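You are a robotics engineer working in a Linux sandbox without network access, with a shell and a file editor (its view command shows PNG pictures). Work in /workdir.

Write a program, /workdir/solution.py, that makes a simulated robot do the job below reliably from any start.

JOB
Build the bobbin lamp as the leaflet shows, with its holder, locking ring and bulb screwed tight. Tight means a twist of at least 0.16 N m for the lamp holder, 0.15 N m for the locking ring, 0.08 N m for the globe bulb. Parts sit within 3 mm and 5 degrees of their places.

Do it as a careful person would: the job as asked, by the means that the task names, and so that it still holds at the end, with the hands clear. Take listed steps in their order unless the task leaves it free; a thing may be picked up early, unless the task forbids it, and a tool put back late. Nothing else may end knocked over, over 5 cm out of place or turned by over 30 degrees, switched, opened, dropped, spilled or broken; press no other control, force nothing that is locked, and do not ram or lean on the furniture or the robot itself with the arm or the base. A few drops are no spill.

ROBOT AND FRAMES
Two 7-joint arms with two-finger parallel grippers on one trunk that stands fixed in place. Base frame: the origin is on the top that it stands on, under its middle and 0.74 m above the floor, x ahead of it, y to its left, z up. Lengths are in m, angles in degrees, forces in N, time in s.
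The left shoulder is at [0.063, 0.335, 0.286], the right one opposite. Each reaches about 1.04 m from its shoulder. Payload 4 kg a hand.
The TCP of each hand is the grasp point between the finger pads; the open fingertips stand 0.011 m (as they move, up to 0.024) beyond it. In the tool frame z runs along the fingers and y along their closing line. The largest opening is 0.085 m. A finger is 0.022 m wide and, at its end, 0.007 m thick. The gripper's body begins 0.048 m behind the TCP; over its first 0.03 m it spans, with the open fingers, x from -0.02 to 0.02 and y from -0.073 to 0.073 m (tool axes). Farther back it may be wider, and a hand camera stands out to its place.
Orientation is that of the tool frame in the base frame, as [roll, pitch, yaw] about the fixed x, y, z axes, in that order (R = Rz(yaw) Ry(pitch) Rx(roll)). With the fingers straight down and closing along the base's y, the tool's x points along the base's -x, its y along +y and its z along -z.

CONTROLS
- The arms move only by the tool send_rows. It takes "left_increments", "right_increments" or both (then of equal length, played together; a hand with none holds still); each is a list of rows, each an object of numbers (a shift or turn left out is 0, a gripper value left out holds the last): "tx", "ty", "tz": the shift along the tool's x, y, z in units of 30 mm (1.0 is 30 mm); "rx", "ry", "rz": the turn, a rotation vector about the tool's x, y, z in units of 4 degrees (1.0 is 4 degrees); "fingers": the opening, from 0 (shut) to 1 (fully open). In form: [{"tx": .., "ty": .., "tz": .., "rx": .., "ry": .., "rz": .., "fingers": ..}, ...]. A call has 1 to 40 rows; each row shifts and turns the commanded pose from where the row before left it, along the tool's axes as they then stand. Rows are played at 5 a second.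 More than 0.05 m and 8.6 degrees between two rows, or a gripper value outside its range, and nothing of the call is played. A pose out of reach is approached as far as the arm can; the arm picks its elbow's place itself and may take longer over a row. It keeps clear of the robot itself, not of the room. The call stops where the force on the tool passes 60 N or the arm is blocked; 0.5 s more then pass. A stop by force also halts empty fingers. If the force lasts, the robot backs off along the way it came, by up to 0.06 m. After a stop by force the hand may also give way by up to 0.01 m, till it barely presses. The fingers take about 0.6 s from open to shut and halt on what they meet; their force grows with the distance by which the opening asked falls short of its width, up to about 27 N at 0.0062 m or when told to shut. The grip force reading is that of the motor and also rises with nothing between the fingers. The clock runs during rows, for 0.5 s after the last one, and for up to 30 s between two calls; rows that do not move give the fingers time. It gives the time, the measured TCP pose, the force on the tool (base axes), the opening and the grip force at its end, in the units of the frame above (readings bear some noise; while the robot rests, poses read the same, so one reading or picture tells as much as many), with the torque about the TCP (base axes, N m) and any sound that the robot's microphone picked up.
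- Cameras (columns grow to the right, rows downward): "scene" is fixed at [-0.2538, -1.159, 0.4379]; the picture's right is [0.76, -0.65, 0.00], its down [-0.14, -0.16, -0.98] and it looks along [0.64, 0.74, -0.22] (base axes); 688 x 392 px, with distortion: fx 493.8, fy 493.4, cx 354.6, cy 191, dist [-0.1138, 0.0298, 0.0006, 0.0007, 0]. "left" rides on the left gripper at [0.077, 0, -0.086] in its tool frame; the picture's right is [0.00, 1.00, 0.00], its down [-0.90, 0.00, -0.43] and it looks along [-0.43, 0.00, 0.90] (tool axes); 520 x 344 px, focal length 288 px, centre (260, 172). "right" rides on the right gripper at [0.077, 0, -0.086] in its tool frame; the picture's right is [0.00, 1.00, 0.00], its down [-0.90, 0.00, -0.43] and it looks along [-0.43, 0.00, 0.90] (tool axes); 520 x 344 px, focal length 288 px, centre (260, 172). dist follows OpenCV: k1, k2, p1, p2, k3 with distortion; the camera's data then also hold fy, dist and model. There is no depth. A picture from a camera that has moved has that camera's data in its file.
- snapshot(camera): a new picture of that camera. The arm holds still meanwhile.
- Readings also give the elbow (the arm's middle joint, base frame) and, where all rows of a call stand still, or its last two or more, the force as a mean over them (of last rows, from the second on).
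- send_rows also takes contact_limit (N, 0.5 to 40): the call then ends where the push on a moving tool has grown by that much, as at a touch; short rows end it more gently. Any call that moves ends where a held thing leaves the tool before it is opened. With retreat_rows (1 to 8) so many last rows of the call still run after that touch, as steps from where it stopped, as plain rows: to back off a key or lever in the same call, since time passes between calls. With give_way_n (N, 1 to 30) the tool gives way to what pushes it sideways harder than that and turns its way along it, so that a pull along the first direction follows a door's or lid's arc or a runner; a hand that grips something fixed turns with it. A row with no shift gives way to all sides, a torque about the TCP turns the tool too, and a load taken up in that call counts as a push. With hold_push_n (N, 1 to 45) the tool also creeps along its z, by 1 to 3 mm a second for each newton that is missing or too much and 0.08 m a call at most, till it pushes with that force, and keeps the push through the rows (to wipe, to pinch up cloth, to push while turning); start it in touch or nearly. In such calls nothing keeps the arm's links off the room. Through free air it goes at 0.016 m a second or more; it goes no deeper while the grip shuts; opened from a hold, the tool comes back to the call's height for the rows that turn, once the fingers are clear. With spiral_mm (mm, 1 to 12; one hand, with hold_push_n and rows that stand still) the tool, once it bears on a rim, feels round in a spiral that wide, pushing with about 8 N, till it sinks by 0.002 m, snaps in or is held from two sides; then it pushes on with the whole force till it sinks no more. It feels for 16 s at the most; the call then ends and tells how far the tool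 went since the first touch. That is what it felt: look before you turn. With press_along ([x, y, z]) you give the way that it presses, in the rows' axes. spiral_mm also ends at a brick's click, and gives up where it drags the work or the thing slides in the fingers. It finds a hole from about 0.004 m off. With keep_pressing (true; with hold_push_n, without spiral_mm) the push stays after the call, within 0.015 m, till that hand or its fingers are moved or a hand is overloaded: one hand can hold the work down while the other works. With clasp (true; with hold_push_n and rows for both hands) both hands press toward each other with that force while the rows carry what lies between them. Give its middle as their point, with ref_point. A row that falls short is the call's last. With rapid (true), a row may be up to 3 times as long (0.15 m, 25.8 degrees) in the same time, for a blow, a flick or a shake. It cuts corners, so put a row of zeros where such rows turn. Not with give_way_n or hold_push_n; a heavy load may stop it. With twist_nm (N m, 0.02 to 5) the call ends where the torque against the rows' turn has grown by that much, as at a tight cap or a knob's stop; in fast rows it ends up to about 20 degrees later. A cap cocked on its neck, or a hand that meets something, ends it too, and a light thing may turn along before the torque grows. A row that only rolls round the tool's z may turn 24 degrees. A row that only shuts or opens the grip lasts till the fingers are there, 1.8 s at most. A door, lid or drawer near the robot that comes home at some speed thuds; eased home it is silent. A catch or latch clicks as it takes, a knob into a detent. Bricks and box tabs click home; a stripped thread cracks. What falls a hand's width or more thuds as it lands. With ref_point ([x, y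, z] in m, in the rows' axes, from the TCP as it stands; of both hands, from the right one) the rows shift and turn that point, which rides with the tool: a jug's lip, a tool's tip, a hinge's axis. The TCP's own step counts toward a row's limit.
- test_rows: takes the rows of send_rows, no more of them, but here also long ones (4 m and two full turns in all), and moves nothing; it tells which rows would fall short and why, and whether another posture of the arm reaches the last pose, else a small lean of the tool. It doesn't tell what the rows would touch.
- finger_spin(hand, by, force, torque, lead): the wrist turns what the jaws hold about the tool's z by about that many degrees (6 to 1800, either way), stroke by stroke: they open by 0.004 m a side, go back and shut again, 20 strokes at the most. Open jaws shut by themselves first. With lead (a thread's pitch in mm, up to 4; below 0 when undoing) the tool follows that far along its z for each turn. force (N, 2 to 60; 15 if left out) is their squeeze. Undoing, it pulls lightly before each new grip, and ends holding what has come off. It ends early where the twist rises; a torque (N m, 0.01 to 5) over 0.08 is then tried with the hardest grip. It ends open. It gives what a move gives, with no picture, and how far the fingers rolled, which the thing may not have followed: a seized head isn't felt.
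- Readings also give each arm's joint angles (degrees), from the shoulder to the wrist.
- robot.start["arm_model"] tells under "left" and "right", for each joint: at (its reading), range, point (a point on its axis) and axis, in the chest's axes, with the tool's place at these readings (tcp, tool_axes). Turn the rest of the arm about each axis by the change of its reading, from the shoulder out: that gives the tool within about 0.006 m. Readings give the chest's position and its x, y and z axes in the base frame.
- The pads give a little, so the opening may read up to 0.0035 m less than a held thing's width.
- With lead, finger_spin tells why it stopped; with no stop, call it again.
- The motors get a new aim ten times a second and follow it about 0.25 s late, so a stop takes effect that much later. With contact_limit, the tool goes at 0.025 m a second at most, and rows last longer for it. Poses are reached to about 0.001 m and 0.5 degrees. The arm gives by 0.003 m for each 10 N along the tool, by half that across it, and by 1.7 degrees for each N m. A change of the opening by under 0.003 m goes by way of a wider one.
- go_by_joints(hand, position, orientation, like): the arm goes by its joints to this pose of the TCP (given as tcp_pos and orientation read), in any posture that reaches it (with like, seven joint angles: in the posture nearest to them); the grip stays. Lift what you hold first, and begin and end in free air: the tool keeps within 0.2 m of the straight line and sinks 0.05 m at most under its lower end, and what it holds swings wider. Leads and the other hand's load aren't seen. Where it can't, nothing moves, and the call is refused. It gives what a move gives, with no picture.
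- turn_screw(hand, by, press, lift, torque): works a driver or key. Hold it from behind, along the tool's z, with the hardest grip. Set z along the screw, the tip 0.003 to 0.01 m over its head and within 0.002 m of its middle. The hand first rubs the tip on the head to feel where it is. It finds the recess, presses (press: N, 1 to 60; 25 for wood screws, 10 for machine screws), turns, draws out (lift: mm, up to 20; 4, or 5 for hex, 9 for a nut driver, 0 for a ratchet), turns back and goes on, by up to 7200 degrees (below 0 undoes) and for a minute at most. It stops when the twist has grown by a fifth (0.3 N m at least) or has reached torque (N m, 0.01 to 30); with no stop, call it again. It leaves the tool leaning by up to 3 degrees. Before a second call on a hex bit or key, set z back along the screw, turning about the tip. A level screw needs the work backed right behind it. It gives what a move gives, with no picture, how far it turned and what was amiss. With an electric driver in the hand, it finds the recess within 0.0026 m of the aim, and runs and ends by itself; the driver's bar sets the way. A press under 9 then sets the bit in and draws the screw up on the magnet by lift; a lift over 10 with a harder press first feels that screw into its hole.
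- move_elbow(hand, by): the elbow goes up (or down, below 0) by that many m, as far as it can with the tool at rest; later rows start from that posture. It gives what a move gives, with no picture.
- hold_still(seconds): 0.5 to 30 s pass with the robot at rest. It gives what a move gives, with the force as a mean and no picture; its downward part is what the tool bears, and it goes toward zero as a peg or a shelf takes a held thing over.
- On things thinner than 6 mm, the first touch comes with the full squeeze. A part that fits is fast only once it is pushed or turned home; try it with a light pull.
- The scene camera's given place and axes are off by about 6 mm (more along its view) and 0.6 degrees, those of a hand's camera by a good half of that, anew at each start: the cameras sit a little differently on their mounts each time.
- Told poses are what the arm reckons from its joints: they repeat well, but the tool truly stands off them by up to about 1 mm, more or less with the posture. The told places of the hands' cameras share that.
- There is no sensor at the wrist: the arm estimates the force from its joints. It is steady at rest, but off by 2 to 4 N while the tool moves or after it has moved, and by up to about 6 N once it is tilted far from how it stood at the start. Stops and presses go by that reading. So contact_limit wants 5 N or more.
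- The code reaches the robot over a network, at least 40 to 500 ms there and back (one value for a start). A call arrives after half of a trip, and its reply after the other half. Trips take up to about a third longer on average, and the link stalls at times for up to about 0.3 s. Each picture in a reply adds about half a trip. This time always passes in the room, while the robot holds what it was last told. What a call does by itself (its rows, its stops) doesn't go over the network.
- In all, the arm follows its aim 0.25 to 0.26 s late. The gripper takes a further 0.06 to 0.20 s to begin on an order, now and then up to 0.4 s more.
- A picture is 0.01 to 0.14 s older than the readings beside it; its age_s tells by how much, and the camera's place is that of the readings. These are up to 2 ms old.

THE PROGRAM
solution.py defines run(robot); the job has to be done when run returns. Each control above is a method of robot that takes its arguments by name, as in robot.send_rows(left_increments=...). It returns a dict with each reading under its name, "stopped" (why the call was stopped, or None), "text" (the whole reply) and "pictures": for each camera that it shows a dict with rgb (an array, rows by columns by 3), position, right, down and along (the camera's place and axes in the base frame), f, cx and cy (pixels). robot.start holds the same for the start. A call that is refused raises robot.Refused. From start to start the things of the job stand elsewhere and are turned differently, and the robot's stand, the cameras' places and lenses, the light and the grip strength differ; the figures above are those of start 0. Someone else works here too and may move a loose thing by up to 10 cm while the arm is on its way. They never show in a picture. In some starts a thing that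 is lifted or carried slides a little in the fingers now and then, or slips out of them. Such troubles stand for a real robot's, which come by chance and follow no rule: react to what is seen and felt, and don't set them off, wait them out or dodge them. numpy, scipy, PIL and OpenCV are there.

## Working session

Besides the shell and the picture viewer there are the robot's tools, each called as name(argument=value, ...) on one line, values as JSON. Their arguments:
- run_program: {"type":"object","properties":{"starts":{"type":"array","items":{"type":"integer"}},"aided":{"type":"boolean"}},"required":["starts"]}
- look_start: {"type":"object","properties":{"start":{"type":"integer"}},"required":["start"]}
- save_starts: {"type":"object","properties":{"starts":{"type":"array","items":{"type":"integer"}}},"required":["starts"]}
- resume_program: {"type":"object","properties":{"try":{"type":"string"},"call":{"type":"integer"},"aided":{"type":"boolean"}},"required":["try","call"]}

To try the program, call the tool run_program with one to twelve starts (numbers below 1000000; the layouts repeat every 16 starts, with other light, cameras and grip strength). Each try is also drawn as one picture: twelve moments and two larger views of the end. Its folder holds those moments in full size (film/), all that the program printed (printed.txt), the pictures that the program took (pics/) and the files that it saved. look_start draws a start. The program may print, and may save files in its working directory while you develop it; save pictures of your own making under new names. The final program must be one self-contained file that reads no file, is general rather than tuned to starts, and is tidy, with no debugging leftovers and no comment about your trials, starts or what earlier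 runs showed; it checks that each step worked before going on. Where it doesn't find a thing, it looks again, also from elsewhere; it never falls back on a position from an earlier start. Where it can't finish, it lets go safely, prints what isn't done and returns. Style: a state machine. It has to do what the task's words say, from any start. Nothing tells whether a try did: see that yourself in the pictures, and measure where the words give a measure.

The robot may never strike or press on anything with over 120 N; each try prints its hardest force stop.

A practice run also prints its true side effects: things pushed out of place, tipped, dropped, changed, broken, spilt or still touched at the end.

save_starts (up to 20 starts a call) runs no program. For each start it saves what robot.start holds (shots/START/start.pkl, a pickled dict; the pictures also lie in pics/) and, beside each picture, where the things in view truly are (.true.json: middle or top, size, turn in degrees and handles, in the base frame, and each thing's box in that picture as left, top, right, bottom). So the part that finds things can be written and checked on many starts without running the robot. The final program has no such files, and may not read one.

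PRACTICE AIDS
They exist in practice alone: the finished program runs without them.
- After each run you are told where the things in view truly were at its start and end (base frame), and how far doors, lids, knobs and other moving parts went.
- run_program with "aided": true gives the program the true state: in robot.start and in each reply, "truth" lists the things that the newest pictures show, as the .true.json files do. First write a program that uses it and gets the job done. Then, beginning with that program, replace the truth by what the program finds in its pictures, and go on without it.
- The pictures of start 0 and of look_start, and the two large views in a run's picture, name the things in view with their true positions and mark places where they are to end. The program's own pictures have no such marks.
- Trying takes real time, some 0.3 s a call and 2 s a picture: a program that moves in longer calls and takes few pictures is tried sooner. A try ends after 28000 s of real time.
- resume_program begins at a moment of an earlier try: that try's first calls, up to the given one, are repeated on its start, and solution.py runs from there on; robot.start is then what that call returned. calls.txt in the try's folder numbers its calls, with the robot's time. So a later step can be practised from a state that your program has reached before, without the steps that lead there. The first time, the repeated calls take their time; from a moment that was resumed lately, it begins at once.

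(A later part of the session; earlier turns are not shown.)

```bash
cd /workdir && ls dev dev/src && wc -l dev/src/*.py && cat dev/build.sh dev/dbg.sh dev/ed.py && cat dev/src/a_core.py dev/src/b1_kit.py dev/src/b2_hand.py
```

```text
dev:
base0.py
base1.py
build.sh
cstat.py
data.py
dbg.sh
debug.py
ed.py
exp_top.py
ins.py
lamp.py
mont.py
proto.py
src
t1.py
t10.py
t11.py
t12.py
t13.py
t14.py
t2.py
t3.py
t4.py
t5.py
t6.py
t7.py
t8.py
t9.py
tl.py
vw.py

dev/src:
a_core.py
b1_kit.py
b2_hand.py
c_view.py
d_bench.py
e_scene.py
f_parts.py
g_arm.py
h_plan.py
i_job.py
   92 dev/src/a_core.py
   54 dev/src/b1_kit.py
   22 dev/src/b2_hand.py
  168 dev/src/c_view.py
   94 dev/src/d_bench.py
  113 dev/src/e_scene.py
  273 dev/src/f_parts.py
  119 dev/src/g_arm.py
  243 dev/src/h_plan.py
  511 dev/src/i_job.py
 1689 total
cd /workdir; cat $(ls dev/src/*.py | LC_ALL=C sort -t/ -k3) > dev/lamp.py
cd /workdir; sh dev/build.sh; cat dev/lamp.py dev/debug.py $1 > solution.py; python -c "import solution" && rm -f log.txt
def sub(name, old, new, count=1):
    import glob
    p=glob.glob('/workdir/dev/src/%s*.py'%name)[0]; s=open(p).read()
    assert s.count(old)>=1, 'not found: '+old[:60]
    assert count!=1 or s.count(old)==1, 'many: '+old[:60]
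    open(p,'w').write(s.replace(old,new))
def between(name, first, after, new):
    import glob
    p=glob.glob('/workdir/dev/src/%s*.py'%name)[0]; s=open(p).read()
    i=s.index(first); j=s.index(after,i+1) if after else len(s)
    open(p,'w').write(s[:i]+new+s[j:])
"""Builds the bobbin lamp with the right arm, guided by the camera on its hand."""
import re
from collections import Counter
from contextlib import suppress
from copy import copy
from dataclasses import dataclass, field, replace
from enum import Enum
from functools import lru_cache
from itertools import product

import cv2
import numpy as np
from scipy.spatial.transform import Rotation

MM = 0.001
UP = np.array([0.0, 0.0, 1.0])


# ---------------------------------------------------------------- geometry

def unit(vector):
    return np.asarray(vector, float) / np.linalg.norm(vector)


def wrap(degrees):
    return (degrees + 180) % 360 - 180


def angle(a, b):
    return np.degrees(np.arccos(np.clip(unit(a) @ unit(b), -1, 1)))


def turn(vector):
    """The matrix of a rotation vector in radians."""
    return cv2.Rodrigues(np.asarray(vector, float))[0]


def about_y(degrees):
    return turn([0, np.radians(degrees), 0])


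def about_z(degrees):
    return turn([0, 0, np.radians(degrees)])


def swing(a, b):
    """The smallest rotation that takes direction a to direction b."""
    pivot = np.cross(a, b)
    if np.linalg.norm(pivot) < 1e-9:
        pivot = np.cross(a, [0.6, 0.8, 0])
    return turn(unit(pivot) * np.radians(angle(a, b)))


def circle(radius, z=0.0, count=48):
    phi = np.arange(count) * 2 * np.pi / count
    return np.column_stack([radius * np.cos(phi), radius * np.sin(phi), np.full(count, z)])


def box_corners(low, high):
    return np.stack(np.meshgrid(*zip(low, high)), -1).reshape(-1, 3).astype(float)


@dataclass
class Pose:
    """A place and the three axes (as columns) of a frame."""
    place: np.ndarray
    axes: np.ndarray = field(default_factory=lambda: np.eye(3))

    @property
    def z(self):
        return self.axes[:, 2]

    def of(self, points):
        return np.asarray(points) @ self.axes.T + self.place

    def inverse(self):
        return Pose(-self.place @ self.axes, self.axes.T)

    def __mul__(self, other):
        return Pose(self.of(other.place), self.axes @ other.axes)

    def shifted(self, shift):
        return Pose(self.place + shift, self.axes)

    def nudged(self, step):
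        """Shifted by step[:3] and turned about its own place by step[3:]."""
        return Pose(self.place + step[:3], turn(step[3:]) @ self.axes)


def turn_between(a, b):
    """The angle between two poses, in degrees."""
    return np.degrees(np.arccos(np.clip((np.sum(a.axes * b.axes) - 1) / 2, -1, 1)))


# ---------------------------------------------------------------- the kit

class Shape:
    """A solid of revolution about z.

    Its pieces are convex: a tone and corners (radius, z) in mm. Its bores are (radius, z, facing):
    the rim of a narrow hole in the end that faces up (1) or down (-1). A window is the radius of a
    hole that is wide enough to look through.
    """

    def __init__(self, pieces, bores=(), window=0):
        self.tones = [tone for tone, _ in pieces]
        self.pieces = [np.vstack([circle(r * MM, z * MM) for r, z in corners]) for _, corners in pieces]
        self.bores = [(r * MM, z * MM, facing) for r, z, facing in bores]
        self.window = window * MM
        self.skin = np.vstack(self.pieces)
        self.radius = self.skin[:, 0].max()
        self.bottom, self.top = self.skin[:, 2].min(), self.skin[:, 2].max()
        main = np.vstack([piece for piece, tone in zip(self.pieces, self.tones) if tone == self.tones[0]])
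        self.middle = UP * (main[:, 2].min() + main[:, 2].max()) / 2


def washer(tone, upper_corners, bore, window=0):
    top = max(z for _, z in upper_corners)
    corners = upper_corners + [(r, -z) for r, z in upper_corners]
    return Shape([(tone, corners)], [(bore, top, 1), (bore, -top, -1)], window)


def bobbin(tone, radius):
    return washer(tone, [(radius, 3.3), (radius - 2.8, 7.7), (radius - 7.5, 10)], 5.9)


GLOBE = [(22.5 * np.cos(a), 22.5 * np.sin(a)) for a in np.radians(np.arange(-30, 90, 10))]
SHAPES = {
    "blue": bobbin("blue", 27),
    "cream": bobbin("cream", 25),
    "red": bobbin("red", 23),
    "green": bobbin("green", 21),
    "pink": bobbin("pink", 19),
    "spacer": washer("brass", [(14, 3.2), (13.2, 4)], 5.7, window=5.6),
    "collar": washer("black", [(11, 5.2), (10.2, 6)], 5.7),
    "ring": washer("black", [(21, 5), (20, 6)], 14.6, window=14.3),
    "holder": Shape([("white", [(14, 3), (14, 28), (13, 29)]), ("white", [(11, -16), (19, -12), (19, 3)]),
                     ("brass", [(10, -29), (11, -28), (11, -16)])], [(7.6, 29, 1), (5.5, -29, -1)]),
    "bulb": Shape([("white", GLOBE + [(7.2, -33.5)]), (None, [(7, -33.5), (7, -51), (5.5, -52.5)])]),
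    "shade": Shape([("orange", [(85, -50.5), (85, 50.5)])], window=83),
    "rod": Shape([("brass", [(5, -20), (5, -1), (4, 0)]), (None, [(5, -154), (5, -20)])]),
}
HUB_RADII, HUB_BOTTOM, HUB_TOP = (0.021, 0.015), -0.024, -0.021
BOARD_SIZE = np.array([0.8, 0.3, 0.012])
PLINTH_WIDTH, PLINTH_TOP = 0.12, 0.040
ROD_RADIUS, ROD_TOP = 0.005, 0.194


# ---------------------------------------------------------------- the hand

FULL_OPENING = 0.085
CAMERA_AT = np.array([0.077, 0.0, -0.087])
CAMERA_LOOK = unit([-0.43, 0.0, 0.903])


def fingertip(opening):
    """How far the fingertips stand beyond the TCP."""
    return np.sqrt(0.0571 ** 2 - (min(opening, FULL_OPENING) / 2 - 0.0049) ** 2) - 0.032


def finger_blocks(opening):
    """The fingers and their links as convex blocks: (half width along x, corners in y and z)."""
    y, tip = opening / 2, fingertip(opening)
    pad = [(y, tip), (y + 0.007, tip), (y + 0.014, tip - 0.034), (y + 0.014, tip - 0.04), (y, tip - 0.04)]
    links = [(y + 0.002, tip - 0.041), (y + 0.014, tip - 0.036), (y + 0.031, tip - 0.048),
             (0.073, -0.072), (0.073, -0.095), (0.0, -0.095), (0.0, -0.066)]
    return [(half, np.array(corners) * [side, 1])
            for side in (1, -1) for half, corners in ((0.011, pad), (0.02, links))]
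```

```bash
cd /workdir && cat dev/src/c_view.py dev/src/d_bench.py dev/src/e_scene.py
```

```text
# ---------------------------------------------------------------- seeing

# Each tone is a range of hue (degrees), of saturation and of brightness (the board's green channel is 1),
# and the width over which it fades out with brightness.
TONES = {
    "blue": ((190, 245), (0.22, 2), (0.1, 9), 0.2),
    "red": ((-20, 8), (0.42, 2), (0.25, 9), 0.2),
    "green": ((110, 160), (0.24, 2), (0.1, 9), 0.2),
    "pink": ((-45, 5), (0.11, 0.48), (0.55, 9), 0.2),
    "cream": (None, (-1, 0.21), (1.08, 9), 0.3),
    "brass": ((33, 65), (0.53, 2), (0.3, 9), 0.2),
    "orange": ((22, 43), (0.53, 2), (0.3, 9), 0.2),
    "white": (None, (-1, 0.15), (1.08, 9), 0.3),
    "pale": (None, (-1, 0.23), (0.72, 9), 0.2),
    "black": (None, (-1, 2), (-9, 0.62), 0.45),
    "dim": (None, (-1, 2), (-9, 0.7), 1.4),
    "walnut": ((0, 28), (0.2, 0.62), (-1, 0.88), 0.2),
    "beech": ((30, 56), (0.18, 0.5), (0.65, 9), 0.2),
}
IN_SHADOW = 0.48  # how well a pale grey passes for white
BOARD_COLOUR = np.array([1.12, 1.0, 0.78])


def between(values, limits, softness):
    return np.clip(np.minimum(values - limits[0], limits[1] - values) / softness + 0.5, 0, 1)


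def told_pose(picture):
    axes = np.column_stack([picture["right"], picture["down"], picture["along"]])
    return Pose(np.array(picture["position"], float), Rotation.from_matrix(axes).as_matrix())


class View:
    """A picture of the hand's camera, with the camera's pose."""

    def __init__(self, picture, hand, opening):
        self.camera = self.told = told_pose(picture)
        self.hand, self.opening = hand, opening
        self.focal, self.middle = picture["f"], np.array([picture["cx"], picture["cy"]]) - 0.5
        self.rgb = cv2.GaussianBlur(np.asarray(picture["rgb"], np.float32), (0, 0), 0.7)
        self.size = np.array(self.rgb.shape[1::-1])
        self.hsv, self.tones, self.free = None, {}, None

    def balance(self, gains):
        self.rgb = self.rgb * np.float32(gains)
        self.hsv, self.tones = cv2.cvtColor(self.rgb, cv2.COLOR_RGB2HSV), {}

    def tone(self, name):
        """How well each pixel fits a tone, from 0 to 1."""
        if name not in self.tones:
            hue, saturation, brightness, fade = TONES[name]
            fit = between(self.hsv[..., 1], saturation, 0.08) * between(self.hsv[..., 2], brightness, fade)
            if name == "black":
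                fit *= between(self.hsv[..., 1] * self.hsv[..., 2], (-1, 0.15), 0.06)
            if name in ("white", "cream"):
                fit = np.maximum(fit, IN_SHADOW * self.tone("pale"))
            if hue:
                fit *= between((self.hsv[..., 0] + 70) % 360 - 70, hue, 8)
            self.tones[name] = fit
        return self.tones[name]

    def mounted(self, mount):
        return self.told * Pose(mount[:3], turn(mount[3:]))

    def remount(self, mount, margin):
        """Corrects the camera's pose and masks the fingers, with a margin in pixels."""
        self.camera = self.mounted(mount)
        self.free = np.ones(self.rgb.shape[:2], np.float32)
        for half, corners in finger_blocks(self.opening):
            block = [(x, y, z) for x in (-half, half) for y, z in corners]
            self.paint(self.free, self.hand.of(block), 0, margin)

    def paint(self, image, points, value, margin=0):
        """Fills the convex outline of these points."""
        hull = cv2.convexHull(np.clip(self.project(points), -4000, 4000).round().astype(np.int32))
        cv2.fillConvexPoly(image, hull, value)
        if margin:
            cv2.polylines(image, [hull], True, value, 2 * margin)

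    def project(self, points, camera=None):
        camera = camera or self.camera
        local = (np.asarray(points) - camera.place) @ camera.axes
        return self.middle + self.focal * local[..., :2] / np.maximum(local[..., 2:], 0.01)

    def ground(self, pixels, height):
        """Where the rays of these pixels meet a level plane."""
        flat = (np.asarray(pixels, float) - self.middle) / self.focal
        rays = np.concatenate([flat, np.ones_like(flat[..., :1])], -1) @ self.camera.axes.T
        return self.camera.place + rays * (height - self.camera.place[2]) / np.minimum(rays[..., 2:], -0.02)

    def sample(self, image, pixels):
        pixels = np.asarray(pixels, np.float32)
        if pixels.ndim == 2:
            return self.sample(image, pixels[:, None])[:, 0]
        return cv2.remap(image, pixels[..., 0], pixels[..., 1], cv2.INTER_LINEAR)

    def shows(self, points):
        """Which of these points are in the picture and not behind the fingers."""
        pixels = self.project(points)
        inside = np.all((pixels > 4) & (pixels < self.size - 5), axis=1)
        return inside & (self.sample(self.free, pixels) > 0.99)


@dataclass
class Edges:
    """Points on a model's edges, each with its outward normal in the picture and the edge found along it."""
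    points: np.ndarray
    normals: np.ndarray
    found: np.ndarray
    weights: np.ndarray

    def misses(self, pixels):
        return np.sum((pixels - self.found) * self.normals, axis=1)


def outline(view, points, count):
    """Evenly spread points on the outline of a convex body, their normals in the picture, and that outline."""
    pixels = view.project(points).astype(np.float32)
    ring = cv2.convexHull(pixels, returnPoints=False)[:, 0]
    sides = pixels[np.roll(ring, -1)] - pixels[ring]
    lengths = np.linalg.norm(sides, axis=1) + 1e-9
    ends = np.cumsum(lengths)
    along = (np.arange(count) + 0.5) * ends[-1] / count
    side = np.searchsorted(ends, along)
    share = ((ends[side] - along) / lengths[side])[:, None]
    spread = share * points[ring[side]] + (1 - share) * points[np.roll(ring, -1)[side]]
    return spread, sides[side, ::-1] * [1, -1] / lengths[side, None], pixels[ring]


def within(polygon, pixels, margin):
    """Which pixels lie inside a convex outline, or less than the margin outside it."""
    sides = np.roll(polygon, -1, axis=0) - polygon
    normals = sides[:, ::-1] * [1, -1] / (np.linalg.norm(sides, axis=1, keepdims=True) + 1e-9)
    return np.max(pixels @ normals.T - np.sum(polygon * normals, axis=1), axis=1) < margin


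def find_edges(view, points, normals, inner, reach):
    """Looks along each normal for a step in colour, above all one where the image 'inner' falls."""
    pixels = view.project(points)
    steps = np.arange(-reach - 2, reach + 2.1, 0.5)
    lines = pixels[:, None] + steps[:, None] * normals[:, None]
    colours, likeness = view.sample(view.rgb, lines), view.sample(inner, lines)
    slope = np.linalg.norm(colours[:, 5:-3] - colours[:, 3:-5], axis=2)
    slope /= np.sqrt(np.clip((colours[:, 8:] + colours[:, :-8]).mean(axis=2) / 1.6, 0.15, 1))
    strength = slope * (0.15 + np.clip(likeness[:, :-8] - likeness[:, 8:], -0.14, 1))
    steps = steps[4:-4]
    best = 1 + np.argmax((strength * np.exp(-0.5 * (steps / reach) ** 2))[:, 1:-1], axis=1)
    before, peak, after = (strength[np.arange(len(best)), best + k] for k in (-1, 0, 1))
    offset = steps[best] + np.clip(0.25 * (after - before) / np.maximum(2 * peak - before - after, 1e-6), -0.5, 0.5)
    contrast = slope[np.arange(len(best)), best]
    weights = np.maximum(np.minimum(peak / 0.05, 1), np.clip(contrast / 0.1 - 0.25, 0, 0.6)) * view.shows(points)
    return Edges(points, normals, pixels + offset[:, None] * normals, weights)


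def robust_step(misses, weights, size, slack, prior):
    """The step that brings misses(step) (pixels) and prior(step) nearest to zero, heedless of outliers."""
    probes = np.eye(size) * 1e-5
    start, held = misses(np.zeros(size)), prior(np.zeros(size))
    slopes = np.column_stack([misses(probe) - start for probe in probes]) / 1e-5
    pulls = np.column_stack([prior(probe) - held for probe in probes]) / 1e-5
    step = np.zeros(size)
    for _ in range(5):
        trust = weights / (1 + ((start + slopes @ step) / slack) ** 2) ** 2
        weighted = slopes.T * trust
        step = -np.linalg.solve(weighted @ slopes + pulls.T @ pulls, weighted @ start + pulls.T @ held)
    return step


# ---------------------------------------------------------------- board, plinth and camera mount

BOARD_TOP = np.array([[-1, -1, 2], [1, -1, 2], [1, 1, 2], [-1, 1, 2]]) * BOARD_SIZE / 2
PLINTH = np.vstack([circle(radius, z, 16) + [x, y, 0]
                    for x in (-0.056, 0.056) for y in (-0.056, 0.056)
                    for radius, z in ((0.004, BOARD_SIZE[2] + 0.002), (0.004, PLINTH_TOP - 0.002), (0.002, PLINTH_TOP))])
ROD = np.vstack([circle(ROD_RADIUS, PLINTH_TOP), circle(ROD_RADIUS, ROD_TOP - MM), circle(ROD_RADIUS - MM, ROD_TOP)])


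def level_pose(x, y, yaw):
    return Pose(np.array([x, y, 0.0]), turn([0, 0, yaw]))


def blobs(mask, least):
    """The pixels of each connected patch of a mask, largest first."""
    mask = cv2.morphologyEx(mask.astype(np.uint8), cv2.MORPH_OPEN, np.ones((2, 2), np.uint8))
    count, labels, stats, _ = cv2.connectedComponentsWithStats(mask, connectivity=4)
    order = 1 + np.argsort(-stats[1:count, cv2.CC_STAT_AREA])
    return [np.argwhere(labels == k)[:, ::-1] for k in order if stats[k, cv2.CC_STAT_AREA] >= least]


def board_gains(view):
    """The gains that give the board its true colour, or None where little of it shows."""
    hue, saturation, brightness = cv2.split(cv2.cvtColor(view.rgb, cv2.COLOR_RGB2HSV))
    wood = (abs(hue - 42) < 14) & (abs(saturation - 0.33) < 0.14) & (brightness > 0.8 * np.median(brightness))
    return BOARD_COLOUR / np.median(view.rgb[wood], axis=0) if wood.mean() > 0.06 else None


def rectangle(views, tone, height, size):
    """The level pose of the rectangle of this tone and size that the views show together, or None."""
    cell, corner = 0.003, np.array([0.0, -0.7])
    grid = np.stack(np.meshgrid(np.arange(430), np.arange(400)), -1) * cell + corner
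    points = np.dstack([grid, np.full(grid.shape[:2], height)])
    votes = seen = 0
    for view in views:
        pixels = view.project(points)
        votes += view.sample(view.tone(tone) * view.free, pixels)
        seen += view.sample(view.free, pixels)
    mask = cv2.morphologyEx(np.uint8(votes > 0.4 * seen + 0.1), cv2.MORPH_OPEN, np.ones((5, 5), np.uint8))
    for patch in blobs(mask, 0.4 * size[0] * size[1] / cell ** 2):
        middle, (length, width), yaw = cv2.minAreaRect(np.float32(patch * cell + corner))
        if width > length:
            length, width, yaw = width, length, yaw + 90
        if abs(length - size[0]) < 0.03 and abs(width - size[1]) < 0.03:
            return level_pose(*middle, np.radians((yaw + 90) % 180 - 90))
    return None


def board_edges(view, board, reach):
    corners = board.of(BOARD_TOP)
    sides = [np.linspace(a, b, int(np.linalg.norm(b - a) / 0.012))[1:-1] for a, b in zip(corners, np.roll(corners, -1, 0))]
    ways = np.vstack([np.gradient(view.project(side), axis=0) for side in sides])
    normals = ways[:, ::-1] * [-1, 1] / np.linalg.norm(ways, axis=1, keepdims=True)
    return find_edges(view, np.vstack(sides), normals, view.tone("beech"), reach)


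def plinth_edges(view, plinth, reach):
    points, normals, _ = outline(view, plinth.of(PLINTH), 90)
    return find_edges(view, points, normals, view.tone("walnut"), reach)


def rod_edges(view, plinth, reach):
    points, normals, _ = outline(view, plinth.of(ROD), 90)
    return find_edges(view, points, normals, view.tone("brass"), reach)


def calibrate(views, board, plinth):
    """Fits the camera's mount together with board and plinth. Returns them and the share of edges that fit."""
    mount = np.zeros(6)
    stiffness = 0.5 / np.array([0.003, 0.003, 0.006, 0.007, 0.007, 0.007])
    for reach in (12, 8, 5, 3, 2, 2):
        found = []
        for view in views:
            view.remount(mount, reach + 2)
            found += [(view, 0, board_edges(view, board, reach)), (view, 1, plinth_edges(view, plinth, reach))]
            if reach < 8:
                found.append((view, 1, rod_edges(view, plinth, reach)))

        def moved(step):
            return [body.nudged(np.array([x, y, 0, 0, 0, yaw]))
                    for body, (x, y, yaw) in ((board, step[6:9]), (plinth, step[9:]))]

        def misses(step):
            shifts = [new * old.inverse() for new, old in zip(moved(step), (board, plinth))]
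            return np.concatenate([edges.misses(view.project(shifts[k].of(edges.points), view.mounted(mount + step[:6])))
                                   for view, k, edges in found])

        weights = np.concatenate([edges.weights for _, _, edges in found])
        step = robust_step(misses, weights, 12, reach * 0.6, lambda s: np.r_[(mount + s[:6]) * stiffness, s[6:]])
        share = np.average(abs(misses(step)) < 1, weights=weights)
        mount, (board, plinth) = mount + step[:6], moved(step)
    return mount, board, plinth, share


# ---------------------------------------------------------------- the bench as a height map

# What is fixed on the board, in its own frame: x, y, radius and the height of the top, in mm.
FITTINGS = ([(x, y, 4, 21) for x in (-310, -230, -150) for y in (70, -10)]
            + [(x, -95, radius, top) for x in (-310, -250, -190, -130) for radius, top in ((9, 20), (3.5, 27))]
            + [(130, -100, 4, 21), (205, -100, 12.5, 19), (135, 0, 18, 30)])
CLEATS = [box_corners((-0.07, -0.02, 0), (0.07, 0.02, 0.02)), box_corners((-0.02, -0.07, 0), (0.02, 0.07, 0.02))]
ROBOT_FEET = [((0.06, -0.33, 0), 0.055, 0.2), ((0, 0, 0), 0.06, 0.45)]
LEAFLET_WIDTH, LEAFLET_DEPTH, LEAFLET_TOP = 0.42, 0.135, 0.265


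class Relief:
    """The height of what stands on the table, in cells of a millimetre."""
    CORNER, CELLS = np.array([-0.1, -0.7]), (1200, 1400)

    def __init__(self, heights=None):
        self.heights = np.zeros(self.CELLS, np.float32) if heights is None else heights.copy()

    def add(self, points, margin=0.0, top=None):
        """Raises the convex footprint of these points, widened by the margin, to their top."""
        cells = np.round((points[:, :2] - self.CORNER) / MM).astype(np.int32)
        grow = int(round(margin / MM))
        low = np.maximum(cells.min(axis=0) - grow, 0)
        high = np.maximum(cells.max(axis=0) + grow + 1, 0)
        window = self.heights[low[1]:high[1], low[0]:high[0]]
        if window.size:
            patch, hull = np.zeros(window.shape, np.uint8), cv2.convexHull(cells - low)
            cv2.fillConvexPoly(patch, hull, 1)
            cv2.polylines(patch, [hull], True, 1, max(1, 2 * grow))
            np.maximum(window, patch * np.float32(points[:, 2].max() if top is None else top), out=window)

    def at(self, points):
        cells = np.round((np.asarray(points)[..., :2] - self.CORNER) / MM).astype(int)
        return self.heights[np.clip(cells[..., 1], 0, self.CELLS[0] - 1), np.clip(cells[..., 0], 0, self.CELLS[1] - 1)]

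    def gap(self, points):
        """How far these points could go down before one of them touches."""
        return np.min(points[..., 2] - self.at(points), axis=-1)


def find_leaflet(views):
    """The corners of the leaning leaflet, from the line where its paper meets the table, or None."""
    border = []
    for view in views:
        paper = cv2.morphologyEx(np.uint8(view.tone("white") > 0.5), cv2.MORPH_CLOSE, np.ones((5, 5), np.uint8))
        for line in cv2.findContours(paper, cv2.RETR_EXTERNAL, cv2.CHAIN_APPROX_NONE)[0]:
            if cv2.contourArea(line) > 1500:
                points = view.ground(line[:, 0], 0.0)
                border.append(points[view.shows(points) & (points[:, 0] > 0.15) & (points[:, 1] > -0.1)])
    border = np.vstack(border + [np.zeros((0, 3))])
    if len(border) < 100:
        return None
    best = []
    for yaw in np.arange(-45, 45, 0.5):
        local = border @ about_z(yaw)
        for share in (3, 10, 20):
            near = local[abs(local[:, 1] - np.percentile(local[:, 1], share)) < 0.003]
            if len(near) > len(best):
                best, axes = near, about_z(yaw)
    (first, last), foot = np.percentile(best[:, 0], [0.5, 99.5]), np.median(best[:, 1])
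    unseen = max(0.0, LEAFLET_WIDTH - (last - first))
    return np.array([(x, foot + back, top) for x in (first - unseen, last + unseen)
                     for back, top in ((0, 0), (LEAFLET_DEPTH, LEAFLET_TOP))]) @ axes.T


class Bench:
    """Board, plinth and leaflet as they were found."""

    def __init__(self, board, plinth, leaflet):
        self.board, self.plinth, self.leaflet = board, plinth, leaflet
        self.ground = self.relief(0.0, pegs=False)
        self.widened = {}

    def obstacles(self, margin):
        """All that stands fixed, widened by the margin."""
        if margin not in self.widened:
            relief = self.widened[margin] = self.relief(margin)
            for foot, radius, top in ROBOT_FEET:
                relief.add(circle(radius, top) + foot, margin)
            if self.leaflet is not None:
                feet, tops = self.leaflet[0::2], self.leaflet[1::2]
                for share in np.linspace(0, 1, 60):
                    behind = np.vstack([feet + share * (tops - feet), 2 * tops - feet])
                    relief.add(behind, margin + 0.004, share * LEAFLET_TOP + 0.008)
        return self.widened[margin]

    def relief(self, margin, pegs=True):
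        relief = Relief()
        relief.add(self.board.of(BOARD_TOP), margin)
        for x, y, radius, top in np.array(FITTINGS) * MM:
            if pegs or radius > 0.005:
                relief.add(self.board.of(circle(radius, top, 16) + [x, y, 0]), margin)
        for body in CLEATS + [PLINTH]:
            relief.add(self.plinth.of(body), margin)
        return relief

    def resting(self, kind, pose):
        """The height of a part that rests on the bench at this place and lean."""
        shape = SHAPES[kind]
        sole = np.vstack([shape.skin * [share, share, 1] for share in ((0.85, 0.55) if kind == "spacer" else (0.9,))])
        return pose.place[2] - self.ground.gap(pose.of(sole))

    def clear_of_print(self, view):
        """The part of a view in which neither the fingers nor the leaflet's pictures could pass for a part."""
        mask = view.free.copy()
        if self.leaflet is not None:
            sheet = np.vstack([np.linspace(*self.leaflet[k:k + 2], 30) for k in (0, 2)])
            ahead = sheet[view.camera.inverse().of(sheet)[:, 2] > 0.03]
            if len(ahead):
                view.paint(mask, ahead, 0, 2)
        return mask
```

```bash
cd /workdir && cat dev/src/f_parts.py dev/src/g_arm.py
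```

```text
# ---------------------------------------------------------------- finding parts

@dataclass
class Part:
    """A part at a pose; the score tells how well a picture, taken from that range, bore this out."""
    kind: str
    pose: Pose
    score: float = 1.0
    range: float = 1.0

    @property
    def shape(self):
        return SHAPES[self.kind]

    @property
    def middle(self):
        return self.pose.of(self.shape.middle)

    def distance(self, other):
        return np.linalg.norm(self.middle - other.middle)

    def spacing(self, other):
        """The distance as seen from above."""
        return np.linalg.norm((self.middle - other.middle)[:2])

    def shown(self, view):
        """The share of it that is in the picture and not behind the fingers."""
        return view.shows(self.pose.of(self.shape.skin)).mean()

    def same(self, other):
        return other is not None and self.kind == other.kind and self.spacing(other) < self.shape.radius


def rim_edges(view, pose, radius, z, side, tone, reach, through=()):
    """The edges of a circle with the tone inside it (side 1) or outside (-1), as far as the outlines let it through."""
    points, normals, _ = outline(view, pose.of(circle(radius, z)), 24 if radius < 0.01 else 48)
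    bare = np.ones(len(points), bool)
    for polygon in through:
        bare &= within(polygon, view.project(points), -1)
    return [find_edges(view, points[bare], side * normals[bare], view.tone(tone), reach)] if bare.any() else []


def part_edges(view, kind, pose, reach):
    """The edges of a part's outline, and those within it."""
    shape = SHAPES[kind]
    hulls = [outline(view, pose.of(piece), 48 if shape.radius < 0.05 else 120) for piece in shape.pieces]
    outer, inner = [], []
    for (points, normals, own), tone in zip(hulls, shape.tones):
        bare = np.ones(len(points), bool)
        for _, _, other in hulls:
            if other is not own:
                bare &= ~within(other, view.project(points), 1)
        if tone and bare.any():
            outer.append(find_edges(view, points[bare], normals[bare], view.tone(tone), reach))
    for radius, z, facing in shape.bores:
        if facing * pose.z @ unit(view.camera.place - pose.of([0, 0, z])) > 0.35:
            inner += rim_edges(view, pose, radius, z, 1, "dim", reach)
    if shape.window:
        top, bottom = (outline(view, pose.of(circle(shape.window, z)), 1)[2] for z in (shape.top, shape.bottom))
        for z, other in ((shape.top, bottom), (shape.bottom, top)):
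            inner += rim_edges(view, pose, shape.window, z, -1, shape.tones[0], reach, [other])
        if kind == "shade":
            for radius, side in zip(HUB_RADII, (1, -1)):
                inner += rim_edges(view, pose, radius, HUB_TOP, side, "white", min(reach, 4), [top])
    return outer, inner


def fit_part(view, kind, pose, prior, reaches):
    """Moves a part's pose onto its edges in the view; prior(pose) gives what else should be near zero."""
    for reach in reaches:
        outer, inner = part_edges(view, kind, pose, reach)
        found = outer + inner

        def misses(step):
            shift = pose.nudged(step) * pose.inverse()
            return np.concatenate([edges.misses(view.project(shift.of(edges.points))) for edges in found])

        if found:
            weights = np.concatenate([edges.weights for edges in found])
            pose = pose.nudged(robust_step(misses, weights, 6, 0.6 * reach,
                                           lambda step: np.r_[prior(pose.nudged(step)), step[:3] * 50, step[3:] * 3]))
    return pose


def support(view, group):
    """The share of the visible points that have an edge where it should be, and the share that is visible."""
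    seen = np.concatenate([view.shows(edges.points) for edges in group] + [np.zeros(0, bool)])
    met = sum(edges.weights @ np.exp(-0.5 * edges.misses(view.project(edges.points)) ** 2) for edges in group)
    return met / max(1, seen.sum()), seen.mean() if seen.size else 0.0


def edge_support(view, kind, pose):
    """The support for a part's outline, the share of it that is visible, and the support for its hole, if that shows."""
    outer, inner = part_edges(view, kind, pose, 2)
    holes = [support(view, [edges])[0] for edges in inner if view.shows(edges.points).sum() > 8]
    return *support(view, outer), max(holes, default=None)


def filling(view, kind, pose):
    """How well the colour within a part's outline fits it, from 0 to 1."""
    shape = SHAPES[kind]
    body = np.zeros(view.free.shape, np.uint8)
    for piece, tone in zip(shape.pieces, shape.tones):
        if tone == shape.tones[0]:
            view.paint(body, pose.of(piece), 1)
    body = cv2.erode(body, np.ones((3, 3), np.uint8))
    for radius, z, facing in shape.bores or [(shape.window, shape.bottom, 1)]:
        if radius and facing * pose.z @ (view.camera.place - pose.place) > 0:
            view.paint(body, pose.of(circle(radius, z)), 0, 1)
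    inside = (body > 0) & (view.free > 0)
    if not inside.any():
        return 0.0
    fill = min(1, view.tone(shape.tones[0])[inside].mean() / {"shade": 0.5, "holder": 0.5, "bulb": 0.65, "cream": 0.65}.get(kind, 0.85))
    return fill * max(0.2, 1 - 20 * np.mean(view.hsv[..., 2][inside] < 0.7)) if kind == "bulb" else fill


def rate(view, kind, pose):
    """How well a part at this pose explains the picture, from 0 to 1."""
    score, visible, hole = edge_support(view, kind, pose)
    holed = {"collar": 0.4, "ring": 0.4, "bulb": 0.8}.get(kind, 0.7) if hole is None else 0.35 + 0.65 * hole
    return score * holed * filling(view, kind, pose) * min(1, visible / (0.35 if kind == "shade" else 0.6))


def confirm(view, kind, pose):
    """How well the edges alone bear out a part that is expected here and may be shaded or half hidden."""
    score, visible, hole = edge_support(view, kind, pose)
    score *= min(1, visible / 0.3)
    return score if hole is None else (score + hole) / 2


def upright_prior(place, sideways, height):
    """Holds a pose upright and, as firmly as the two spreads say, to a place."""
    return lambda pose: np.r_[(pose.place - place) / [sideways, sideways, height], pose.z[:2] / 0.002]


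def sits_at(view, kind, seat):
    """Whether the picture shows the part upright at this place."""
    pose = fit_part(view, kind, seat, upright_prior(seat.place, 0.002, 0.0005), (6, 4, 3, 2))
    outline_met = edge_support(view, kind, pose)[0]
    return np.linalg.norm(pose.place - seat.place) < 0.004 and outline_met > 0.45 and filling(view, kind, pose) > 0.2


def settle(view, bench, kind, pose, reaches):
    """Fits a part that lies on the bench, starting from a rough pose; one that starts upright stays so."""
    upright = angle(pose.z, UP) < 1
    for reach in reaches:
        place = np.r_[pose.place[:2], bench.resting(kind, pose)]
        if upright:
            prior = upright_prior(place, 1.0, 0.0005)
        else:
            prior = lambda moved: [(moved.place[2] - place[2]) / 0.002]
        pose = fit_part(view, kind, pose, prior, [reach])
    axis = UP if upright else pose.z
    if axis[2] < 0 and kind not in ("holder", "bulb"):
        axis = -axis
    if not upright and angle(axis, UP) < (0.9 if kind == "shade" else 10):
        return settle(view, bench, kind, Pose(pose.place), reaches[-2:])
    pose = Pose(pose.place, swing(UP, axis))
    score = rate(view, kind, pose) * (1.0 if upright else 0.88)
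    return Part(kind, pose, score, np.linalg.norm(pose.place - view.camera.place))


def on_ray(view, bench, kind, pixel, axis):
    """The pose of a part with this axis that rests on the bench and has its middle at this pixel."""
    axes = swing(UP, axis)
    middle = axes @ SHAPES[kind].middle
    height = 0.03
    for _ in range(3):
        pose = Pose(view.ground(pixel, height) - middle, axes)
        height = bench.resting(kind, pose) + middle[2]
    return Pose(view.ground(pixel, height) - middle, axes)


def leans(kind):
    """The directions of a part's axis from which a fit starts where it does not stand upright."""
    tilt = {"holder": 90, "bulb": 75, "shade": 6}.get(kind, 35)
    return [about_z(heading) @ about_y(tilt) @ UP for heading in range(0, 360, 120 if kind == "shade" else 45)]


def best_fit(view, bench, kind, pixel, radius):
    """The part at this pixel, upright or leaning, whichever fits better."""
    wide = int(np.clip(radius / 4, 3, 14))
    tried = []
    for axis in [UP] + leans(kind):
        tried.append(settle(view, bench, kind, on_ray(view, bench, kind, pixel, axis), (wide, wide, 3, 2)))
        if tried[0].score > 0.72:
            break
    return settle(view, bench, kind, max(tried, key=lambda part: part.score).pose, (3, 2, 2))


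def sightings(view, bench, kind, clear):
    """Fits the part to each patch of its colour that has about its size."""
    shape = SHAPES[kind]
    tried = []
    for level in (0.5, 0.9):
        mask = np.uint8(view.tone(shape.tones[0]) * clear > level)
        if kind == "shade":
            mask = cv2.morphologyEx(mask, cv2.MORPH_CLOSE, np.ones((5, 5), np.uint8))
        for patch in blobs(mask, 30):
            hull = cv2.convexHull(patch.astype(np.float32))
            pixel = np.array(cv2.minAreaRect(hull)[0])
            place = on_ray(view, bench, kind, pixel, UP).place
            radius = view.focal * shape.radius / max(0.03, view.camera.inverse().of(place)[2])
            new = all(np.linalg.norm(pixel - other) > 0.25 * radius for other in tried)
            if new and on_table(place) and 0.3 < cv2.contourArea(hull) / (np.pi * radius ** 2) < 3.2:
                tried.append(pixel)
                yield best_fit(view, bench, kind, pixel, radius)


def refit(view, bench, part):
    """A known part fitted anew from where it was."""
    wide = 14 if part.kind == "shade" else 6
    starts = [part.pose]
    if part.kind == "shade" and angle(part.pose.z, UP) < 1:
        starts.append(Pose(part.pose.place, about_y(3)))
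    return max((settle(view, bench, part.kind, start, (wide, wide, 4, 3, 2)) for start in starts),
               key=lambda fitted: fitted.score)


def on_table(place):
    return 0.12 < place[0] < 1.15 and -0.42 < place[1] < 0.3


class Stock:
    """What is known of the parts that still lie about."""
    FAIR, FAINT = 0.3, 0.12

    def __init__(self, bench):
        self.bench, self.parts = bench, []

    def update(self, view, kinds, lamp):
        """Takes in a view. A part that it should show but does not is believed in less. Returns what it showed."""
        clear = self.bench.clear_of_print(view)
        for part in lamp:
            view.paint(clear, part.pose.of(part.shape.skin), 0, 2)
        fresh = []
        for kind in sorted(kinds, key=lambda name: name != "shade"):
            fresh += [refit(view, self.bench, part) for part in self.parts if part.kind == kind and part.shown(view) > 0.25]
            borne_out = [part for part in fresh if part.score > self.FAIR]
            for new in sightings(view, self.bench, kind, clear):
                if all(part.shown(view) > 0.95 and new.score > 1.15 * part.score for part in filter(new.same, borne_out)):
                    fresh.append(new)
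            for part in fresh if kind == "shade" else []:
                if part.score > self.FAIR:
                    view.paint(clear, part.pose.of(part.shape.skin), 0, 2)
        fresh = self.apart([part for part in fresh if part.score > self.FAIR and on_table(part.middle)])
        kept = []
        for part in self.parts:
            again = next(filter(part.same, fresh), None)
            if not again:
                hidden = view.sample(clear, view.project([part.middle]))[0] < 0.5 and part.kind != "shade"
                kept.append(replace(part, score=part.score * (0.4 if part.shown(view) > 0.7 and not hidden else 1)))
            elif again.score / again.range < 0.75 * part.score / part.range and again.range > 0.3:
                fresh = [part if each is again else each for each in fresh]
        self.parts = self.apart([part for part in fresh + kept if part.score > self.FAINT])
        return [part for part in self.parts if any(map(part.same, fresh))]

    @staticmethod
    def apart(parts):
        """Of parts that would take up the same room, the best one."""
        kept = []
        for part in sorted(parts, key=lambda each: -each.score):
            if all(part.spacing(other) > 0.9 * max(part.shape.radius, other.shape.radius) for other in kept):
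                kept.append(part)
        return kept

    def likeliest(self, kind, count):
        return [part for part in self.parts if part.kind == kind][:count]

    def forget(self, part):
        self.parts = [other for other in self.parts if not other.same(part)]


# ---------------------------------------------------------------- the arm

SHOULDER = np.array([0.06, -0.33, 0.2858])
UPPER_ARM, FOREARM, WRIST_TO_TCP = 0.4207, 0.3143, 0.3095
DOWN = np.diag([-1.0, 1.0, -1.0])


def facing(heading, tilt=0.0):
    """The axes of a hand that points down with its camera looking along the heading, its fingers tilted that way."""
    return about_z(heading) @ about_y(-tilt) @ DOWN


def posture(pose):
    """The right arm's joint angles for a pose, with the elbow at its highest, and the places of elbow and wrist."""
    wrist = pose.place - WRIST_TO_TCP * pose.z
    reach = wrist - SHOULDER
    bend = np.arccos(np.clip((reach @ reach - UPPER_ARM ** 2 - FOREARM ** 2) / (2 * UPPER_ARM * FOREARM), -1, 1))
    yaw = np.degrees(np.arctan2(reach[1], reach[0]))
    pitch = angle(reach, UP) - np.degrees(np.arctan2(FOREARM * np.sin(bend), UPPER_ARM + FOREARM * np.cos(bend)))
    upper_arm = about_z(yaw) @ about_y(pitch)
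    rest = (upper_arm @ turn([0, bend, 0])).T @ pose.axes
    hand = [-np.arctan2(rest[1, 2], rest[0, 2]), np.arccos(np.clip(rest[2, 2], -1, 1)), np.arctan2(rest[2, 1], rest[2, 0])]
    return np.r_[yaw, pitch, 0, np.degrees([bend] + hand)], SHOULDER + UPPER_ARM * upper_arm[:, 2], wrist


def strain(pose):
    """How awkward a pose is for the right arm; infinite where it is out of reach."""
    _, _, _, bend, twist, flex, roll = posture(pose)[0]
    if not (14 < bend < 141 and 15 < flex < 112 and abs(twist) < 100 and abs(roll) < 150):
        return np.inf
    return (roll / 110) ** 2 + (twist / 70) ** 2 + (max(0, 28 - bend, bend - 132) + max(0, 30 - flex, flex - 102)) / 12


class Slipped(Exception):
    """The held part has left the fingers."""


class Stuck(Exception):
    """A step cannot be done."""


class Arm:
    """One arm. Its moves start from its aim: the place that it reads, with the axes that it was last told."""

    def __init__(self, robot, side):
        self.robot, self.side = robot, side
        self.holding = False
        self.read(robot.start)
        self.mount = self.pose.inverse() * told_pose(robot.start["pictures"][side])

    def read(self, reply, told=None):
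        axes = Rotation.from_euler("xyz", reply[self.side + "_orientation"], degrees=True).as_matrix()
        self.pose = Pose(np.array(reply[self.side + "_tcp_pos"], float), axes)
        self.aim = Pose(self.pose.place, told.axes) if told and turn_between(told, self.pose) < 1 else self.pose
        self.opening = reply[self.side + "_gripper_width"]
        self.joints = reply[self.side + "_joint angles"]
        self.stopped, self.text = reply.get("stopped"), reply.get("text", "")

    def look(self):
        picture = self.robot.snapshot(camera=self.side)["pictures"][self.side]
        return View(picture, told_pose(picture) * self.mount.inverse(), self.opening)

    def send(self, rows, aim, **options):
        """Plays rows that end at this aim. Tells whether they were played out."""
        self.read(self.robot.send_rows(**{self.side + "_increments": rows}, **options), aim)
        if self.holding and ("left the tool" in self.text or self.opening < 0.0015):
            self.holding = False
            raise Slipped
        return not self.stopped and "out of reach" not in self.text

    def follow(self, poses, step=0.035, opening=None, **options):
        """Goes through these poses along straight lines. Tells whether it got to the last one."""
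        rows, aims = [], [self.aim]
        for goal in poses:
            start = aims[-1]
            shift, swivel = goal.place - start.place, Rotation.from_matrix(start.axes.T @ goal.axes).as_rotvec()
            count = int(max(np.linalg.norm(shift) / step, np.degrees(np.linalg.norm(swivel)) / 7)) + 1
            for share in np.arange(1, count + 1) / count:
                numbers = np.r_[shift @ aims[-1].axes / 0.03, np.degrees(swivel) / 4] / count
                rows.append(dict(zip(("tx", "ty", "tz", "rx", "ry", "rz"), numbers.tolist())))
                aims.append(Pose(start.place + share * shift, start.axes @ turn(share * swivel)))
        if opening is not None:
            rows[0]["fingers"] = min(1.0, float(opening) / FULL_OPENING)
        return all(self.send(rows[k:k + 40], aims[min(k + 40, len(rows))], **options) for k in range(0, len(rows), 40))

    def open(self, opening):
        self.holding = False
        self.send([{"fingers": min(1.0, float(opening) / FULL_OPENING)}], self.aim)

    def shut(self):
        self.send([{"fingers": 0.0}], self.aim)

    def go_by_joints(self, pose):
        """Goes to a pose in free air with the elbow up. Tells whether it could."""
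        try:
            self.read(self.robot.go_by_joints(
                hand=self.side, position=pose.place.tolist(), like=posture(pose)[0].tolist(),
                orientation=Rotation.from_matrix(pose.axes).as_euler("xyz", degrees=True).tolist()), pose)
        except self.robot.Refused:
            return False
        return not self.stopped

    def raise_elbow(self):
        if abs(self.joints[2]) > 32:
            with suppress(self.robot.Refused):
                self.read(self.robot.move_elbow(hand=self.side, by=0.15))

    def feel_in(self, force):
        """Pushes down and feels round for the hole."""
        self.send([{"tz": 0.0}] * 3, None, hold_push_n=force, spiral_mm=4, press_along=(-UP @ self.aim.axes).tolist())

    def spin(self, degrees, force, torque, pitch):
        """Turns what is between the fingers. Tells how far they rolled and whether the torque was reached."""
        self.holding = False
        self.read(self.robot.finger_spin(hand=self.side, by=float(degrees), force=force, torque=torque, lead=pitch))
        rolled = re.search(r"rolled: *(-?[\d.]+)", self.text)
        return abs(float(rolled.group(1))) if rolled else 0.0, "rose to the torque" in self.text
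```

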